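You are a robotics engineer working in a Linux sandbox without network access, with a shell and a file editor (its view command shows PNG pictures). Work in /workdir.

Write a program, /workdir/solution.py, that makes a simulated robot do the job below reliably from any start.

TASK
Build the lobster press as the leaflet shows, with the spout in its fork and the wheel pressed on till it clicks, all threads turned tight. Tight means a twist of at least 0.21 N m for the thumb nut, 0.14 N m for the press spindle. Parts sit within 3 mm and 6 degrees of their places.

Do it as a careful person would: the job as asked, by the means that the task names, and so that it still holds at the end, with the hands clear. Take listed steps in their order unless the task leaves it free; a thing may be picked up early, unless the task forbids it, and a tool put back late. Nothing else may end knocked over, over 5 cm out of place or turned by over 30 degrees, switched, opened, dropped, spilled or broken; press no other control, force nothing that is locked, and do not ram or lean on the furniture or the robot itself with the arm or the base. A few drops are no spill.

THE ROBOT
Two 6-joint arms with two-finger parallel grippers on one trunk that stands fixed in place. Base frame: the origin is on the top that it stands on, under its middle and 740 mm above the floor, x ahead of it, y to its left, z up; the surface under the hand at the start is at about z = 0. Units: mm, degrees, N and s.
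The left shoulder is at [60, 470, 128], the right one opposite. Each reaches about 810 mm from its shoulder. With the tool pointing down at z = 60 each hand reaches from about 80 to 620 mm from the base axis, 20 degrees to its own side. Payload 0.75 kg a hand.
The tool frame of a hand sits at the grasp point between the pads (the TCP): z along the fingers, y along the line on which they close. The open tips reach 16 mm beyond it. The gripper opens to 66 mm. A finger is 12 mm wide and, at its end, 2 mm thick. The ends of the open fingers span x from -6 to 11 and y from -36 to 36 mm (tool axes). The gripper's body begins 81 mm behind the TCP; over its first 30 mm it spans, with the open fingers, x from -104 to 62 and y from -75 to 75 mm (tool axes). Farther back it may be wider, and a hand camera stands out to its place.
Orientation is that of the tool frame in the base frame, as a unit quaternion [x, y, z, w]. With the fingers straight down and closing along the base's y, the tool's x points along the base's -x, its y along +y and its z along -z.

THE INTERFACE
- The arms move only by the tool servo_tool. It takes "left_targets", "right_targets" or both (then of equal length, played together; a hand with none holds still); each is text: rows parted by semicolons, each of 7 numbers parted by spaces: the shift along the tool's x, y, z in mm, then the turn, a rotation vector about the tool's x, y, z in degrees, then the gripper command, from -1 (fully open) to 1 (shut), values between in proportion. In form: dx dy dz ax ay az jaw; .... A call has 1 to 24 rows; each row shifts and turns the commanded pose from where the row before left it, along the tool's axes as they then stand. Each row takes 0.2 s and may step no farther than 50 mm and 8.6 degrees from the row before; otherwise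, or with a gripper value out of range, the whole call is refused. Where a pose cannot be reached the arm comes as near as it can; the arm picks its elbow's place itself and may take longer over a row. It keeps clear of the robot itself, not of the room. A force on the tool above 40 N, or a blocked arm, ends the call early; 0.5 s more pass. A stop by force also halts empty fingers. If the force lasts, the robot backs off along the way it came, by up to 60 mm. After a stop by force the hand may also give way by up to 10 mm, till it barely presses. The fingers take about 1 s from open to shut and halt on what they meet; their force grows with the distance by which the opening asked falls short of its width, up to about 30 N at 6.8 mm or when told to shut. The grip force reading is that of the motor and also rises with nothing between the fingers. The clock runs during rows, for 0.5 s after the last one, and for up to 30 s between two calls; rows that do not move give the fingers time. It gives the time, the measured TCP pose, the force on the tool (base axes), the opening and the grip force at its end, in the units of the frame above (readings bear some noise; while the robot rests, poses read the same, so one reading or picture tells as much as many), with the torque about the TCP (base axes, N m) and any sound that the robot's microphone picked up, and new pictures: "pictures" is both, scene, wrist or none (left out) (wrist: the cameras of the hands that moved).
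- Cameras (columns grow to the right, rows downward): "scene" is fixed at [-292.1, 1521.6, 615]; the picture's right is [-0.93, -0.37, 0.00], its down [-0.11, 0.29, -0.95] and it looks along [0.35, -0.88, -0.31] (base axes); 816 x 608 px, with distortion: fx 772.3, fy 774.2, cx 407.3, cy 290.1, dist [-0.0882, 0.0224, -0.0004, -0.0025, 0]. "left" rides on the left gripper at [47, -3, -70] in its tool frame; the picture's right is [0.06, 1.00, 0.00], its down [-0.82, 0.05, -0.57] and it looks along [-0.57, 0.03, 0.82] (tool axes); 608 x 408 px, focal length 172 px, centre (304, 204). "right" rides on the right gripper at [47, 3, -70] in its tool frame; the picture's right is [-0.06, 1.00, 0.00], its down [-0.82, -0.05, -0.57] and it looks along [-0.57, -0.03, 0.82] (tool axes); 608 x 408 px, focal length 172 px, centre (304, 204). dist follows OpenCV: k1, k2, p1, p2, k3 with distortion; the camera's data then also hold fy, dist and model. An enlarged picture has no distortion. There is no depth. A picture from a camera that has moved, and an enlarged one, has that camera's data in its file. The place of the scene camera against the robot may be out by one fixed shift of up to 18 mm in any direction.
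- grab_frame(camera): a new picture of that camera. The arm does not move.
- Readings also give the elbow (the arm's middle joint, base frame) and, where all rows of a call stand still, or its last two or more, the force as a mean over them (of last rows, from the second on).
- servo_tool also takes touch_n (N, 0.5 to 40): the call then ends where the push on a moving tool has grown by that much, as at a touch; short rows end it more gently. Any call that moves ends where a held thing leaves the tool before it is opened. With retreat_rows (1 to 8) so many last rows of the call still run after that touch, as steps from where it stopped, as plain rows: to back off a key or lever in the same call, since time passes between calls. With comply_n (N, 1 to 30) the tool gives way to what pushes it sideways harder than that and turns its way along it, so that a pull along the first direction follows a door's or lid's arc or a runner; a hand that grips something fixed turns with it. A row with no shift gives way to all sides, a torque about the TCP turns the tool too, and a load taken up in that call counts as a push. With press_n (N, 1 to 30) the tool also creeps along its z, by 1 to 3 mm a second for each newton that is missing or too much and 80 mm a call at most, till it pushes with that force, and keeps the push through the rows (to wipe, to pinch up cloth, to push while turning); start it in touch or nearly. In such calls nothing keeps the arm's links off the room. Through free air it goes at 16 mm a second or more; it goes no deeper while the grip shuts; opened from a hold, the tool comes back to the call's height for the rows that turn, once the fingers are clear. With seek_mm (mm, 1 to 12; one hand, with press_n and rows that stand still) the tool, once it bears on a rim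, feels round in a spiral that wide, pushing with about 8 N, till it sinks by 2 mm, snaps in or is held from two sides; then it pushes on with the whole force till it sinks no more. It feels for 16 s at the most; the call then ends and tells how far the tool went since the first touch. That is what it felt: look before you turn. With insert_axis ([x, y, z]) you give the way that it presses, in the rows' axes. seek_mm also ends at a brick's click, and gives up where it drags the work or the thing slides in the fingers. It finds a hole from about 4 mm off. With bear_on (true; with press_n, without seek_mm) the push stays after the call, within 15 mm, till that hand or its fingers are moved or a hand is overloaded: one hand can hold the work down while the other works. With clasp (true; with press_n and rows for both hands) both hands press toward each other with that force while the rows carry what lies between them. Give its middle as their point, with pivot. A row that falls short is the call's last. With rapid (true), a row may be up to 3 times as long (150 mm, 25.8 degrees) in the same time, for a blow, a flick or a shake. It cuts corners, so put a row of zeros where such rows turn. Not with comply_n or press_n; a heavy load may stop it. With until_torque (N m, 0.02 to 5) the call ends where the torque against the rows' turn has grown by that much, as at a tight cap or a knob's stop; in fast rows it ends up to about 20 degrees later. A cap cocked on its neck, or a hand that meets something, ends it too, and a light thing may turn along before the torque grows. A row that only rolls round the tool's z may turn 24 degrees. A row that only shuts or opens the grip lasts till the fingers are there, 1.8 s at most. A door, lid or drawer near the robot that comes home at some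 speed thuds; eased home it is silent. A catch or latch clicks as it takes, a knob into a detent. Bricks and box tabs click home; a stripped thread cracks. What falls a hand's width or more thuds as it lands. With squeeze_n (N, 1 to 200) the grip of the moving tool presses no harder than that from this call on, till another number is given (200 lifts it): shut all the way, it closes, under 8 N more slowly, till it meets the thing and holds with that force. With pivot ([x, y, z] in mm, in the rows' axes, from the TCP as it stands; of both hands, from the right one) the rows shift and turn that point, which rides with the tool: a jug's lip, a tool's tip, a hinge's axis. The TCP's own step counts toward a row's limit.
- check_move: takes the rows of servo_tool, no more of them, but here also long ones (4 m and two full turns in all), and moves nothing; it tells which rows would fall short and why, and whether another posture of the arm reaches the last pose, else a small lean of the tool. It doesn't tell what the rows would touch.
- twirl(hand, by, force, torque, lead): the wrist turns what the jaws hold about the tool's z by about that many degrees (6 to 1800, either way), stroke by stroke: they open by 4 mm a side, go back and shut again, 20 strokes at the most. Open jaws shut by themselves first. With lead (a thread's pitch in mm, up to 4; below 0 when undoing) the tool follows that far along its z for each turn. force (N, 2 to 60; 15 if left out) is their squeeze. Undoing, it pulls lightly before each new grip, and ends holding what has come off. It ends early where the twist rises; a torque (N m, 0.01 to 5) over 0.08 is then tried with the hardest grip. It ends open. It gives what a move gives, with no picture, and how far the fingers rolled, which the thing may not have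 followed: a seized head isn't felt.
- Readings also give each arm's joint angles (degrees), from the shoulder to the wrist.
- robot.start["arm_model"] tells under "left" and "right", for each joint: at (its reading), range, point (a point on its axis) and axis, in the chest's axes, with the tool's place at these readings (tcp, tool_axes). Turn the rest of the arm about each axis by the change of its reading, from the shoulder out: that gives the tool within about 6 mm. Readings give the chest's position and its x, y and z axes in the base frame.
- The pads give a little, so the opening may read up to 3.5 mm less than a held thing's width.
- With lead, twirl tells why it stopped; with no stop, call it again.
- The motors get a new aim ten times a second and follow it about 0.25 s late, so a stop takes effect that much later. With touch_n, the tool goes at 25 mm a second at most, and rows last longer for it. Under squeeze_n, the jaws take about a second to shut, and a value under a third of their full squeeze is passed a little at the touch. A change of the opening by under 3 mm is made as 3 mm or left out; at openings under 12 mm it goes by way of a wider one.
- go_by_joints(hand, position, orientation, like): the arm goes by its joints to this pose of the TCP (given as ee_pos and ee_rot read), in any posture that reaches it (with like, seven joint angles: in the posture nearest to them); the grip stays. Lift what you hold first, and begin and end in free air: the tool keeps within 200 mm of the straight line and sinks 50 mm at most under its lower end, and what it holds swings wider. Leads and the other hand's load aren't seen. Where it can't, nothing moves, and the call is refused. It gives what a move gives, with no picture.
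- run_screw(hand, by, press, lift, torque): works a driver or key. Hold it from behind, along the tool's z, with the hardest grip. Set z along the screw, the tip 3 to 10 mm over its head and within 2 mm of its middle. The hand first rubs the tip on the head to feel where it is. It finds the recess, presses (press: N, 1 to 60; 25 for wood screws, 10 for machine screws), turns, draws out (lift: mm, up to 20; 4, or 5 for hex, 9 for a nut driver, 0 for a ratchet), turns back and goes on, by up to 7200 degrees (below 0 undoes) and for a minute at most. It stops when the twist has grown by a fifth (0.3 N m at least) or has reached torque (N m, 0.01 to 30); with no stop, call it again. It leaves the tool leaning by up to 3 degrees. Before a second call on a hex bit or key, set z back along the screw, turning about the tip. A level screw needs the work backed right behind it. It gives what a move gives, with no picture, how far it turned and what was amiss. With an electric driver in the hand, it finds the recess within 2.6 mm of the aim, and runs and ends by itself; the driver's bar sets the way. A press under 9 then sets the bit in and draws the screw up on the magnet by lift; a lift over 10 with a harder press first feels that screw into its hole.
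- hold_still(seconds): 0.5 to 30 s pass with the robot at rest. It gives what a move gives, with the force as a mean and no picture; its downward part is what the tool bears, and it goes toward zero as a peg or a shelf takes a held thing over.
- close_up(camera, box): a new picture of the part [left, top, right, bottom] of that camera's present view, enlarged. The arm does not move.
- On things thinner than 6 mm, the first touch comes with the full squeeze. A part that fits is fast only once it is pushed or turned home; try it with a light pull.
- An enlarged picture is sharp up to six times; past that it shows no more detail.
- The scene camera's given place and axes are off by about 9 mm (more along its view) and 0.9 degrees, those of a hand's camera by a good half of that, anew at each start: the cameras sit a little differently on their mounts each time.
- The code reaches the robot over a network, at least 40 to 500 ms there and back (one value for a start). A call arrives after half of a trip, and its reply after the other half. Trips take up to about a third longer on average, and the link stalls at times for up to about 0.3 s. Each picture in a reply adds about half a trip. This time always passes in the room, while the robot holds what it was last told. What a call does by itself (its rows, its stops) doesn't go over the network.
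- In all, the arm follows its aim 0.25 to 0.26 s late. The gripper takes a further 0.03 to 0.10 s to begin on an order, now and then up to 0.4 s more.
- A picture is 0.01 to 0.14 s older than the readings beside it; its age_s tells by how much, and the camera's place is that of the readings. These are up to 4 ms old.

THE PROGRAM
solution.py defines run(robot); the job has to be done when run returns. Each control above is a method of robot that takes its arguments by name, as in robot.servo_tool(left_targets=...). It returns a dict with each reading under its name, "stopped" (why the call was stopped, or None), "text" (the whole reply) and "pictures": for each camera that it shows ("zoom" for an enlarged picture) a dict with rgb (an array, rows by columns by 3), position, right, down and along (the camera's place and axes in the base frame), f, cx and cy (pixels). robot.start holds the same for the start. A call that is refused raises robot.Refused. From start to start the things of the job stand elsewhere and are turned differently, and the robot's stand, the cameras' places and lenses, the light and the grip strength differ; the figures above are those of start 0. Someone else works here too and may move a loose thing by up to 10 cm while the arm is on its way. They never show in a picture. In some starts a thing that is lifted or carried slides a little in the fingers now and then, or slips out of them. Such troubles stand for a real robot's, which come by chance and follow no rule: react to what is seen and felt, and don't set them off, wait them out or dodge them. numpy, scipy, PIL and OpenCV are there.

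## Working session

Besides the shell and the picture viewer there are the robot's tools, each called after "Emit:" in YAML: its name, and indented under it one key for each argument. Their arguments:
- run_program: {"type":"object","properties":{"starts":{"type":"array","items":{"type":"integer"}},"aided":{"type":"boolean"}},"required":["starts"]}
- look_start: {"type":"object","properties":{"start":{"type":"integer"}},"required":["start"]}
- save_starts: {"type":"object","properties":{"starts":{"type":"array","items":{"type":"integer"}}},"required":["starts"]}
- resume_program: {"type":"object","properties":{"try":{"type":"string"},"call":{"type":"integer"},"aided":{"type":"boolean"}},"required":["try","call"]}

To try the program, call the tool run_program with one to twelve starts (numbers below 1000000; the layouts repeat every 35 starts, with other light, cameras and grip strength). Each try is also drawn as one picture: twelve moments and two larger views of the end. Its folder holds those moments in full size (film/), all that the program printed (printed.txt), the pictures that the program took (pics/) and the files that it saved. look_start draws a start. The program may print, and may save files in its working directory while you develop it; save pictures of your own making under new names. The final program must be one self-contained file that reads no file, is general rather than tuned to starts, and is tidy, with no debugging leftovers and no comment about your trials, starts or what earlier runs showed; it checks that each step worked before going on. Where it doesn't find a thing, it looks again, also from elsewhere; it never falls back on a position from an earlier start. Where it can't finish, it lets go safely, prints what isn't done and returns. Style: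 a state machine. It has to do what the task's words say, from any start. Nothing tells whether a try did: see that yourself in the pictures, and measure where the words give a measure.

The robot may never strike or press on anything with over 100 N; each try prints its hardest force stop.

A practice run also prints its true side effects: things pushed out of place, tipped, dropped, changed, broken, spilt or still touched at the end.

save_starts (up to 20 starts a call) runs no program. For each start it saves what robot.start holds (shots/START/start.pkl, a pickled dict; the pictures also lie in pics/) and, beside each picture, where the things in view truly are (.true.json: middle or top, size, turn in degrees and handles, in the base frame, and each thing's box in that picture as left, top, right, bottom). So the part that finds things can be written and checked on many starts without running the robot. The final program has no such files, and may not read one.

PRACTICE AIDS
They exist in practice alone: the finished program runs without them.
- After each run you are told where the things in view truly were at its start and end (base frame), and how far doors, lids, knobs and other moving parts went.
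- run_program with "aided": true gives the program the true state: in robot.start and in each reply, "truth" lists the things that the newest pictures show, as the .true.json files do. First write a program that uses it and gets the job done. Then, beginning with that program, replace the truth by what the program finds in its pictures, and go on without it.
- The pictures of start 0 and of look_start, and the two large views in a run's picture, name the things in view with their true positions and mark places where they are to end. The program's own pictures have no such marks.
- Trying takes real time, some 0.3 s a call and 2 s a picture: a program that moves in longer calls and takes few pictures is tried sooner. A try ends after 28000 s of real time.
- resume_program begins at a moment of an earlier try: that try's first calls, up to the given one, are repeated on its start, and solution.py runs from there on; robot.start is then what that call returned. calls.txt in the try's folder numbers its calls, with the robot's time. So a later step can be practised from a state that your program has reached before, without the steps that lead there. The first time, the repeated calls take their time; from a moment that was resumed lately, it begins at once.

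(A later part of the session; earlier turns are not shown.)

```bash
cd /workdir; cat dev/h_grip.py dev/i_work.py dev/j_screw.py
```

```text
from g_find import *


# ------------------------------------------------------------------ choosing grips

PINCH = np.array([3.0, 0.0, 10.0])
BACK_OFF = 70.0
HOVER = 40.0


def pinching(point, R, depth=0.0):
    """The tool's pose with these axes that pinches at a point, reaching `depth` mm further past it."""
    return pose(point - R @ (PINCH - depth * UP), R)


class Grips:
    """The ways to hold a kind of thing: tool poses in its frame, and how little each is liked."""

    def __init__(self, options, width, opening, turns):
        self.poses, self.costs = (np.array(column) for column in zip(*options))
        self.width, self.opening = width, opening
        self.turns = np.array([upright((0, 0, 0), yaw) for yaw in turns])

    def fits(self, width):
        """Tells whether fingers that are shut to this width have the thing between them."""
        return max(self.width - 5, 0.8) < width < self.width + 3


def rim_grips(radius, height, places, turns):
    options = [(pinching(radius * level(a) + height * UP, facing(a + side, lean)), (lean / 25) ** 2)
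               for a in places for side in (-90, 90) for lean in (0, -12, 12, -24, 24)]
    return Grips(options, 3.0, 24.0, turns)


def round_grips(width, heights, leans, turns=range(0, 360, 15), yaws=(0,), opening=None):
    """Grips across a round body; heights and leans map to their costs."""
    options = [(pinching(height * UP, facing(yaw, lean)), heights[height] + leans[lean] + (wrap(2 * yaw) / 120) ** 2)
               for height in heights for lean in leans for yaw in yaws]
    return Grips(options, width, opening or width + 18.0, turns)


def column_grips():
    """Grips from which the camera sees the column's foot are liked best."""
    seeing = [(85, 35), (85, 45), (70, 40), (70, 50), (70, 58), (55, 65)]
    blind = [(100, lean) for lean in (55, 70, -55, -70)]
    options = [(pinching(h * UP, facing(0, lean)), 3.0 * ((h, lean) in blind)) for h, lean in seeing + blind]
    return Grips(options, 19.0, 37.0, range(0, 360, 15))


def nut_grips():
    """From above, or from the side for a nut that has fallen over."""
    leans = {0: 0, 10: 2, 20: 5, 60: 8, 75: 7, 90: 7}
    options = [(pinching(9 * UP, facing(0, side * lean)) @ pose((2.5, 0, 0)), cost)
               for lean, cost in leans.items() for side in {1, -1 if lean else 1}]
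    return Grips(options, 27.2, 40.0, range(0, 360, 15))


def leaning(most, step, scale):
    return {lean: (lean / scale) ** 2 for lean in range(-most, most + 1, step)}


GRIPS = {
    POT: rim_grips(44.5, 42, [a for a in range(0, 360, 15) if abs(a - 90) > 25], (0,)),
    BASKET: rim_grips(40, 75, (0,), range(0, 360, 15)),
    PLUNGER: round_grips(22, {26: 0}, leaning(30, 10, 25)),
    COLUMN: column_grips(),
    YOKE: round_grips(39.6, {11: 0}, leaning(40, 10, 35), (0, 180), range(-45, 46, 15), 56.0),
    NUT: nut_grips(),
    SPINDLE: round_grips(29.5, {55.5: 0}, leaning(110, 10, 90)),
    WHEEL: round_grips(23.6, {25: 0}, leaning(20, 10, 15), range(0, 360, 30)),
}


class Plan:
    """Which arm takes a thing by which grip (the tool's pose in its frame), and at which pose it is to end."""

    def __init__(self, cost, arm, grip, end):
        self.cost, self.arm, self.grip, self.end, self.direct = cost, arm, grip, end, True


def effort(room, arm, poses, thing, rise):
    """The cost of coming to these tool poses along the fingers and of going so far up from them with the thing."""
    flat = poses.reshape(-1, 4, 4)
    joints = arm.linkage.solve(np.array([flat, backed(flat, BACK_OFF / 2), backed(flat, BACK_OFF), lifted(flat, rise)]))
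    cost = arm.linkage.strain(joints).max(0) + arm.linkage.burden(joints[[0, 3]], thing.kind.weight).max(0)
    cost[np.abs(joints - joints[0]).max((0, 2)) > 1.3] = np.inf
    for T in room.mishaps:
        cost += 2.0 * (((flat[:, :3, :3] * T[:3, :3]).sum((1, 2)) > 2.85) & (np.abs(flat - T)[:, :2, 3].max(1) < 40))
    for q, margin in zip(joints, (0.0, 3.0, 6.0)):
        able = np.flatnonzero(np.isfinite(cost))
        if len(able):
            gaps = room.gaps(arm, q[able], GRIPS[thing.kind].opening, (thing, *room.arms)) - margin
            crowding = 0.25 * (np.maximum(1 - gaps / 10, 0) ** 2).sum(1)
            cost[able] += np.where(gaps.min(1) > 0.7, crowding, np.inf)
    return cost.reshape(poses.shape[:-2])


def plans(room, thing, start, lift, ends, drop):
    """For each arm, the best way to carry a thing from a pose to one of several others, if there is any."""
    grips, found = GRIPS[thing.kind], []
    held = grips.turns[None] @ grips.poses[:, None]
    goals = (np.array(ends)[:, None] @ grips.turns).reshape(-1, 4, 4)
    for arm in room.arms:
        taking = effort(room, arm, start @ held, thing, lift)
        able = np.flatnonzero(np.isfinite(taking).any(1))
        if len(able):
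            leaving = effort(room, arm, goals @ grips.poses[able, None], thing, drop + HOVER)
            costs = grips.costs[able] + taking[able].min(1) + leaving.min(1)
            k = costs.argmin()
            turn_in = taking[able[k]].argmin()
            end = goals[leaving[k].argmin()] @ inverse(grips.turns[turn_in])
            found.append(Plan(costs[k], arm, held[able[k], turn_in], end))
    return sorted((plan for plan in found if np.isfinite(plan.cost)), key=lambda plan: plan.cost)


def best_end(room, arm, ends, drop):
    """Of these poses for the thing in a hand, the one that is easiest to reach as it is held, if there is any."""
    goals = (np.array(ends)[:, None] @ GRIPS[arm.load.thing.kind].turns).reshape(-1, 4, 4)
    costs = effort(room, arm, goals @ inverse(arm.load.T), arm.load.thing, drop + HOVER)
    return goals[costs.argmin()] if np.isfinite(costs.min()) else None


def resting_places(room, thing):
    """Poses on the bare counter between the arms in which the thing may be put down: one list for each place."""
    rests = thing.kind.rests([90 if thing.kind is SPINDLE else 0])
    if thing.kind is POT:
        rests = [upright((0, 0, 0), yaw) @ rests[0] for yaw in range(0, 360, 45)]
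    rests, places = rests[::max(len(rests) // 8, 1)], []
    for spot in box(range(150, 460, 20), range(-60, 160, 20), (0,)):
        poses = np.array([shifted(T, spot) for T in rests])
        skins = thing.kind.skin @ np.swapaxes(poses[:, :3, :3], 1, 2) + poses[:, None, :3, 3]
        free = np.min([other.distance(skins).min(1) for other in room.but(thing)], axis=0)
        if free.max() > 18:
            reach = max(np.linalg.norm(spot - arm.linkage.shoulder * [1, 1, 0]) for arm in room.arms)
            places.append((reach - 2.5 * min(free.max(), 60) - 0.8 * min(spot[0], 230), spot, poses[free > 18]))
    chosen = []
    for _, spot, poses in sorted(places, key=lambda place: place[0]):
        if all(np.linalg.norm(np.subtract(spot, other)) > 35 for other, _ in chosen):
            chosen.append((spot, poses))
    return [poses for _, poses in chosen[:6]]


def route(room, thing, lift, seats, drop, detour):
    """The cost and plan of a thing's next leg: to a seat, or to the counter if that saves more than `detour`."""
    options = [(plan.cost, plan) for plan in plans(room, thing, thing.T, lift, seats, drop)]
    for poses in resting_places(room, thing) if not options or options[0][0] > detour + 1.5 else ():
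        for first in plans(room, thing, thing.T, lift, poses, 0)[:1]:
            first.direct = False
            for second in plans(room, thing, first.end, 25, seats, drop)[:1]:
                options.append((max(first.cost, second.cost) + detour, first))
    return min(options, key=lambda option: option[0], default=(np.inf, None))
from h_grip import *


# ------------------------------------------------------------------ taking and setting down

STACKED = (POT, BASKET, PLUNGER)


class Hold:
    """A thing in the fingers, its pose in the tool's frame, and how often it has come to grief in this grip."""

    def __init__(self, thing, T):
        self.thing, self.T, self.mishaps = thing, T, 0


class Bench:
    """The press as far as it is built, and the hands' work on it."""

    def __init__(self, room, base):
        self.room, self.base, self.built = room, base, [base]

    def recheck(self, arm, thing):
        """Looks closely at a thing where it is thought to lie, and corrects its pose."""
        view, kind, others = arm.look(thing.surroundings), thing.kind, self.room.but(thing)
        start, prior, floor = thing.T, belief(8, 4, 6, 3), self.room.floor(thing.T[:3, 3])
        if kind in (*STACKED, COLUMN, NUT) and thing.tilt < 6 and start[2, 3] < floor + 8:
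            start, prior = upright((*start[:2, 3], floor), heading(start[:3, 0])), belief(8, 0.3, 6, 0.8)
        yaws = (-6, 0, 6) if kind in (POT, YOKE, WHEEL) or thing.tilt > 45 else (0,)
        poses = [pivoted(start, thing.middle, about(UP, yaw)) for yaw in yaws]
        fit = search(view, kind.model, poses, lattice(12, 1.5), 1.5, prior, screens(others))
        if grade([view], kind, fit.T, others) < 0.25:
            raise Trouble(f"the {kind.name} is not where it was")
        thing.T = fit.T

    def reach_for(self, thing, plan):
        """Brings the open hand before a thing; tells whether that lies as the plan has it."""
        arm, planned = plan.arm, thing.T
        self.room.use(arm)
        self.room.travel(arm, backed(thing.T @ plan.grip, BACK_OFF))
        self.recheck(arm, thing)
        shift, degrees = apart(planned @ plan.grip, thing.T @ plan.grip)
        if shift > 11 or degrees > 12:
            return False
        if apart(arm.tool, backed(thing.T @ plan.grip, BACK_OFF))[0] > 8:
            arm.go(backed(thing.T @ plan.grip, BACK_OFF))
            self.recheck(arm, thing)
        return True

    def take(self, thing, plan, lift):
        """Grips a thing as planned and lifts it."""
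        arm, goal, name = plan.arm, thing.T @ plan.grip, thing.kind.name
        arm.grip(GRIPS[thing.kind].opening)
        arm.go(backed(goal, 32))
        arm.settle(backed(goal, 32), 1.5)
        arm.feel(goal, 12, free=True)
        if apart(arm.tool, goal)[0] > 5:
            raise Trouble(f"the fingers met something on their way to the {name}")
        arm.settle(goal, 0.9, PINCH, 3)
        hold = Hold(thing, inverse(arm.tool) @ thing.T)
        arm.grip(0)
        if not GRIPS[thing.kind].fits(arm.width):
            raise Trouble(f"the fingers missed the {name}")
        arm.load, clear = hold, lifted(arm.tool, lift)
        arm.feel(clear, 20, free=True)
        if arm.tool[2, 3] < clear[2, 3] - 12:
            raise Trouble(f"the {name} is stuck")
        self.inspect(arm)

    def find_in_hand(self, arm, others=()):
        """Finds how the held thing sits in the fingers; gives the share of its edges that show."""
        hold, kind = arm.load, arm.load.thing.kind
        hold.thing.T = arm.tool @ hold.T
        view, best = arm.look(hold.thing.surroundings), None
        for reach, rolls, tips in ((4, range(-6, 7, 3), range(-8, 9, 4)), (15, (-5, 0, 5), range(-35, 36, 5))):
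            end_on = kind is NUT and angle(hold.T[:3, 2], -UP) < 30
            turns = [np.eye(3)] if end_on else [turn(np.radians([a, b, 0])) for a in rolls for b in tips]
            poses = [view.tool @ pivoted(hold.T, PINCH, R) for R in turns]
            step = max(1.0, reach / 8)
            fit = search(view, kind.model, poses, lattice(reach, step, view.tool[:3, 0], view.tool[:3, 2]), 1.5 * step,
                         belief(3, 0.5 if end_on else 4), screens(others))
            if best is None or fit.share > best.share + 0.1:
                best = fit
            if best.share > 0.6:
                break
        if best.share > 0.4:
            hold.T, hold.thing.T = inverse(view.tool) @ best.T, best.T
        return best.share

    def inspect(self, arm):
        if not GRIPS[arm.load.thing.kind].fits(arm.width) or self.find_in_hand(arm) <= 0.4:
            raise Trouble(f"the {arm.load.thing.kind.name} does not show in the fingers")

    def register(self, view, point, thing, guides):
        """The shift from where the press is known to where the picture shows it, about a point."""
        centre = pose(point)
        hiding = screens([thing, *(other for other in self.built if other not in guides)])
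        fit = search(view, Group(guides, centre), [centre], lattice(6, 1.5), 1.5, belief(2, 0.1, 0.5, 0.7), hiding)
        if fit.count < 35:
            return np.eye(4)
        if fit.share < 0.35:
            raise Trouble("the press does not show where it stood")
        return fit.T @ inverse(centre)

    def guides(self, everything=False):
        """The parts of the press to go by; those stacked in the middle have some play."""
        return [thing for thing in self.built if everything or thing.kind not in STACKED]

    def sight(self, arm, end, drop):
        """Looks at the place where the held thing is to enter; gives the hand's pose for its end, as seen."""
        hold, kind = arm.load, arm.load.thing.kind
        hover = lifted(end @ inverse(hold.T), drop + HOVER)
        if kind is COLUMN:
            ahead, side = level(heading(hover[:3, 2])), hover[:3, 1] * [1, 1, 0]
            beside = [shifted(hover, -20 * UP - 22 * ahead + 26 * s * side) for s in (-1, 1)]
            joints = arm.linkage.solve(np.array(beside))
            cost = arm.linkage.strain(joints) + arm.linkage.burden(joints, kind.weight)
            cost += [0 if self.room.margin(arm, q[None]) > 8 else np.inf for q in joints]
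            hover = beside[cost.argmin()] if np.isfinite(cost.min()) else hover
        arm.settle(hover, 4.0)
        mouth = apply(lifted(end, drop), kind.corners * [1, 1, 0] + around(0, 24, 24, 24))
        view = arm.look(mouth)
        hold.thing.T = view.tool @ hold.T
        return self.register(view, mouth.mean(0), hold.thing, self.guides(kind in STACKED)) @ end @ inverse(hold.T)

    def lower(self, arm, goal, drop):
        """Lets the held thing down from over its opening; gives how far above its goal the hand has ended."""
        def left():
            return arm.tool[2, 3] - goal[2, 3]

        for height, touch in ((drop - 9, 9), (4, 15)):
            if 2 < height < left() - 2:
                arm.feel(lifted(goal, height), touch)
                if left() > height + 3.5:
                    return left()
        if arm.load.thing.kind in STACKED:
            arm.settle(lifted(goal, 4), 0.7, arm.load.T[:3, 3], 3)
        arm.feel(lifted(goal, -3), 8)
        return left()

    def insert(self, arm, end, drop):
        """Lowers the held thing from over its place onto its seat, `drop` mm from where it begins to enter."""
        hold, kind = arm.load, arm.load.thing.kind
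        goal = self.sight(arm, end, drop)
        seat, origin = goal @ hold.T, hold.T[:3, 3]
        arm.go(lifted(goal, drop + 7))
        arm.settle(lifted(goal, drop + 7), 0.6, origin, 6)
        left = self.lower(arm, goal, drop)
        if left > min(3.0, 0.35 * drop):
            arm.press(8, 3, seek_mm=6, insert_axis=[float(v) for v in -arm.tool[2, :3]])
            goal = shifted(goal, (apply(arm.tool, origin) - apply(goal, origin)) * [1, 1, 0])
            left = self.lower(arm, goal, drop)
        if left > 3.0:
            raise Trouble(f"the {kind.name} does not go down onto its seat")
        if kind in (*STACKED, COLUMN, YOKE) and self.find_in_hand(arm, self.built) > 0.55:
            if hold.thing.T[2, 3] > seat[2, 3] + 4.5 or hold.thing.tilt > 5:
                raise Trouble(f"the {kind.name} has given way in the fingers")

    def press_home(self, arm):
        """Presses the held thing down till it clicks."""
        for force in (20, 26, 30, 30):
            if not arm.clicks:
                arm.press(force, 8)
        if not arm.clicks:
            raise Trouble(f"the {arm.load.thing.kind.name} does not click")

    def put_down(self, arm, end):
        """Sets the held thing on the counter."""
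        self.room.travel(arm, lifted(end @ inverse(arm.load.T), HOVER))
        self.find_in_hand(arm)
        goal = end @ inverse(arm.load.T)
        arm.go(lifted(goal, 12))
        arm.settle(lifted(goal, 12), 3.0)
        arm.feel(lifted(goal, -7), 5)
        self.release(arm)

    def release(self, arm):
        """Opens the fingers and draws them back."""
        opening = GRIPS[arm.load.thing.kind].opening
        arm.let_go()
        arm.grip(opening)
        arm.go(backed(arm.tool, BACK_OFF), 20)
        arm.grip(66)

    def retreat(self, arm):
        """Draws a hand out of a tight place: up with what it still holds, or else open and back along its fingers."""
        while arm.load and GRIPS[arm.load.thing.kind].fits(arm.width):
            thing, height = arm.load.thing, arm.tool[2, 3]
            thing.T = arm.tool @ arm.load.T
            if min(thing.bounds[0][2], *(other.distance(thing.skin).min() for other in self.room.but(thing))) > 14:
                return
            arm.feel(lifted(arm.tool, 25), 16)
            if arm.tool[2, 3] < height + 5:
                break
        arm.let_go()
        if arm.jaw > -1:
            if arm.jaw == 1:
                arm.grip(min(arm.width + 16, 66))
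            arm.feel(backed(arm.tool, 55), 20)
            arm.grip(66)

    def shows_seated(self, view, thing):
        """Tells whether the picture has the thing where it belongs on the press."""
        seat = self.register(view, thing.middle, thing, self.guides()) @ thing.T
        fit = search(view, thing.kind.model, [seat], lattice(5, 1), 1.5, belief(3, 1, 3, 0.7), screens(self.built))
        shift, degrees = apart(seat, fit.T)
        return shift < 3 and degrees < 5 and grade([view], thing.kind, fit.T, self.built) > 0.25

    def follow_press(self, arm):
        """Looks with an empty hand whether the press still stands where it stood, and where it has gone if not."""
        group, point = Group(self.guides(), self.base.T), self.base.T[:3, 3] + 60 * UP
        stack = screens(thing for thing in self.built if thing.kind in STACKED)
        for reach, yaw in ((12, 0), (112, 45), (112, -45)):
            poses = [self.base.T @ upright((0, 0, 0), a) for a in range(-reach // 3, reach // 3 + 1, 4)]
            for view in self.room.watch(arm, point, around(point, 110 + reach, 110 + reach), 380, yaw, 25):
                step = 3 if reach < 20 else 8
                fit = search(view, group, poses, lattice(reach, step), step, belief(12, 0.1, 5, 0.7),
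                             stack if reach < 20 else (), keep=6)
                if fit.share > 0.45 and fit.count > 100:
                    if max(apart(self.base.T, fit.T)) > 2:
                        move = upright(fit.T[:3, 3] * [1, 1, 0], heading(fit.T[:3, 0])) @ inverse(self.base.T)
                        for thing in self.built:
                            thing.T = move @ thing.T
                    return
        raise Trouble("the press is nowhere to be seen")
from i_work import *


# ------------------------------------------------------------------ threads

class Thread:
    """A screwed part's pitch, travel and height of grip (mm); the twist that will do and that aimed at (N m)."""

    def __init__(self, pitch, travel, grip, enough, twist):
        self.pitch, self.travel, self.grip, self.enough, self.twist = pitch, travel, grip, enough, twist


THREADS = {NUT: Thread(1.5, 9.0, 13.0, 0.27, 0.33), SPINDLE: Thread(4.0, 12.0, 60.0, 0.2, 0.25)}
NOTCH = 4
ROUND = np.array([upright((0, 0, 0), -a) for a in range(0, 720, NOTCH)])


class Screwing:
    """A screwed part on its way down its thread, and the strokes of a hand that turns it clockwise.

    A hand's place is given by its grip (its pose in the part's frame) and a heading round the part's axis.
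    """

    def __init__(self, room, thing):
        self.room, self.thing, self.thread, self.turned = room, thing, THREADS[thing.kind], 0.0
        self.arm, self.grip, self.axis, self.at = None, None, None, 0.0

    def left(self, further=0.0):
        """How far the part has yet to sink, now or after a further turn."""
        return max(self.thread.travel - self.thread.pitch * (self.turned + further) / 360, 0.0)

    def pose(self, heading, further=0.0):
        return lifted(self.axis, self.left(further) - self.thread.travel) @ upright((0, 0, 0), -heading) @ self.grip

    @property
    def twist(self):
        along = self.arm.tool[:3, 2]
        return float(self.arm.torque @ along / along[2])

    def arcs(self, arm, grip):
        """For each heading of a grip, how far the hand can turn clockwise from there."""
        poses = self.axis @ ROUND @ grip
        joints = arm.linkage.solve(np.array([poses, lifted(poses, -self.thread.travel)]))
        able = arm.linkage.strain(joints).max(0) + arm.linkage.burden(joints[0], 0) < 0.5
        skip = (self.thing, *self.room.arms)
        able &= self.room.clearance(arm, joints[0], GRIPS[self.thing.kind].opening, skip) > 0.5
        able = able[1:] & able[:-1] & (np.abs(np.diff(joints[0], axis=0)).max(1) < 0.35)
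        spans = np.zeros(len(ROUND))
        for k in np.flatnonzero(able)[::-1]:
            spans[k] = spans[k + 1] + NOTCH
        return spans

    def longest_strokes(self):
        """The arm, grip, and first and last heading of the strokes that are longest for the least lean."""
        options = [(np.inf, None)]
        for arm in self.room.arms:
            for lean in (0, -8, 8, -15, 15, -22, 22, -28, 28):
                grip = pinching(self.thread.grip * UP, facing(0, lean)) @ pose((2.5, 0, 0))
                spans = self.arcs(arm, grip)
                first, span = NOTCH * spans.argmax(), spans.max()
                if span > 30:
                    entry = backed(self.axis @ upright((0, 0, 0), -first - span / 2) @ grip, 45)
                    cost = 200 / span + abs(lean) / 15 + arm.linkage.strain(arm.linkage.solve(entry))
                    options.append((cost, (arm, grip, first, first + span)))
        strokes = min(options, key=lambda option: option[0])[1]
        if strokes is None:
            raise Trouble(f"neither hand can turn the {self.thing.kind.name}")
        return strokes

    def swing(self, to, **options):
        """Moves the hand round the axis to a heading, with the part if it is shut; tells whether it was stopped."""
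        shut = self.arm.jaw == 1
        headings = np.linspace(self.at, to, int(abs(to - self.at) / 3) + 2)[1:]
        poses = np.array([self.pose(a, shut * (a - self.at)) for a in headings])
        stopped = self.arm.follow(self.arm.linkage.solve(poses), free=not shut, **options)
        if stopped:
            to = headings[np.argmin([apart(T, self.arm.tool)[1] for T in poses])]
        self.turned, self.at = self.turned + shut * (to - self.at), to
        if shut:
            self.centre()
        return stopped

    def centre(self):
        """Shut fingers hold the axis midway between them."""
        tool = self.arm.tool
        across = tool[:3, 1] * [1, 1, 0]
        self.axis = shifted(self.axis, across * (across @ (tool[:3, 3] - self.pose(self.at)[:3, 3])))

    def start(self, arm, seat):
        """Turns the part onto its thread with the hand that has brought it, if that can roll, and lets go."""
        self.arm, self.axis = arm, upright((*(arm.tool @ arm.load.T)[:2, 3], seat[2, 3]))
        self.grip, self.at, span = inverse(self.axis) @ arm.tool, 0.0, 0.0
        if angle(arm.tool[:3, 2], -UP) < 30:
            span = self.arcs(arm, self.grip)[0]
        if span > 8:
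            self.swing(span, until_torque=0.13)
        arm.let_go()
        arm.grip(GRIPS[self.thing.kind].opening)
        self.withdraw(0.0)

    def withdraw(self, heading):
        if abs(heading - self.at) > 1:
            self.swing(heading, until_torque=0.2)
        self.arm.go(backed(self.arm.tool, 45), 20)
        self.arm.grip(66)

    def regrip(self, heading):
        grips, name = GRIPS[self.thing.kind], self.thing.kind.name
        if self.arm.jaw == 1:
            self.arm.grip(grips.opening)
        if self.swing(heading, until_torque=0.2):
            raise Trouble(f"the open fingers met something beside the {name}")
        self.arm.settle(self.pose(heading), 1.0, PINCH, 3)
        self.arm.grip(0)
        if not grips.fits(self.arm.width):
            raise Trouble(f"the fingers missed the {name}")
        self.centre()

    def nip(self, last):
        """Turns on in small steps while the part resists; gives the greatest twist."""
        peak = 0.0
        for step in range(22):
            if peak > self.thread.twist or self.at > last - 3 or (step > 9 and peak < 0.12):
                break
            self.swing(self.at + 3)
            peak = max(peak, self.twist)
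        return peak

    def tighten(self, seat):
        """Turns the part from its seat on the thread till it resists with enough twist in two grips running."""
        self.axis = seat
        self.arm, self.grip, first, last = self.longest_strokes()
        self.at = (first + last) / 2
        self.room.use(self.arm)
        self.room.travel(self.arm, backed(self.pose(self.at), 45))
        self.arm.grip(GRIPS[self.thing.kind].opening)
        self.arm.settle(backed(self.pose(self.at), 45), 1.5)
        self.arm.feel(self.pose(self.at), 12, free=True)
        if apart(self.arm.tool, self.pose(self.at))[0] > 5:
            raise Trouble(f"the fingers met something on their way to the {self.thing.kind.name}")
        snug, firm, limit = self.left() < 0.5, 0, self.turned + 360 * (self.left() / self.thread.pitch + 3)
        while firm < 2:
            if self.turned > limit:
                raise Trouble(f"the {self.thing.kind.name} does not come tight")
            self.regrip(first)
            if snug or self.swing(last, until_torque=0.13) or self.twist > 0.12:
                peak = self.nip(last)
                snug, firm = peak > 0.12 or self.at > last - 3, (firm + 1) * (peak > self.thread.enough)
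        self.arm.grip(GRIPS[self.thing.kind].opening)
        self.withdraw((first + last) / 2)
```

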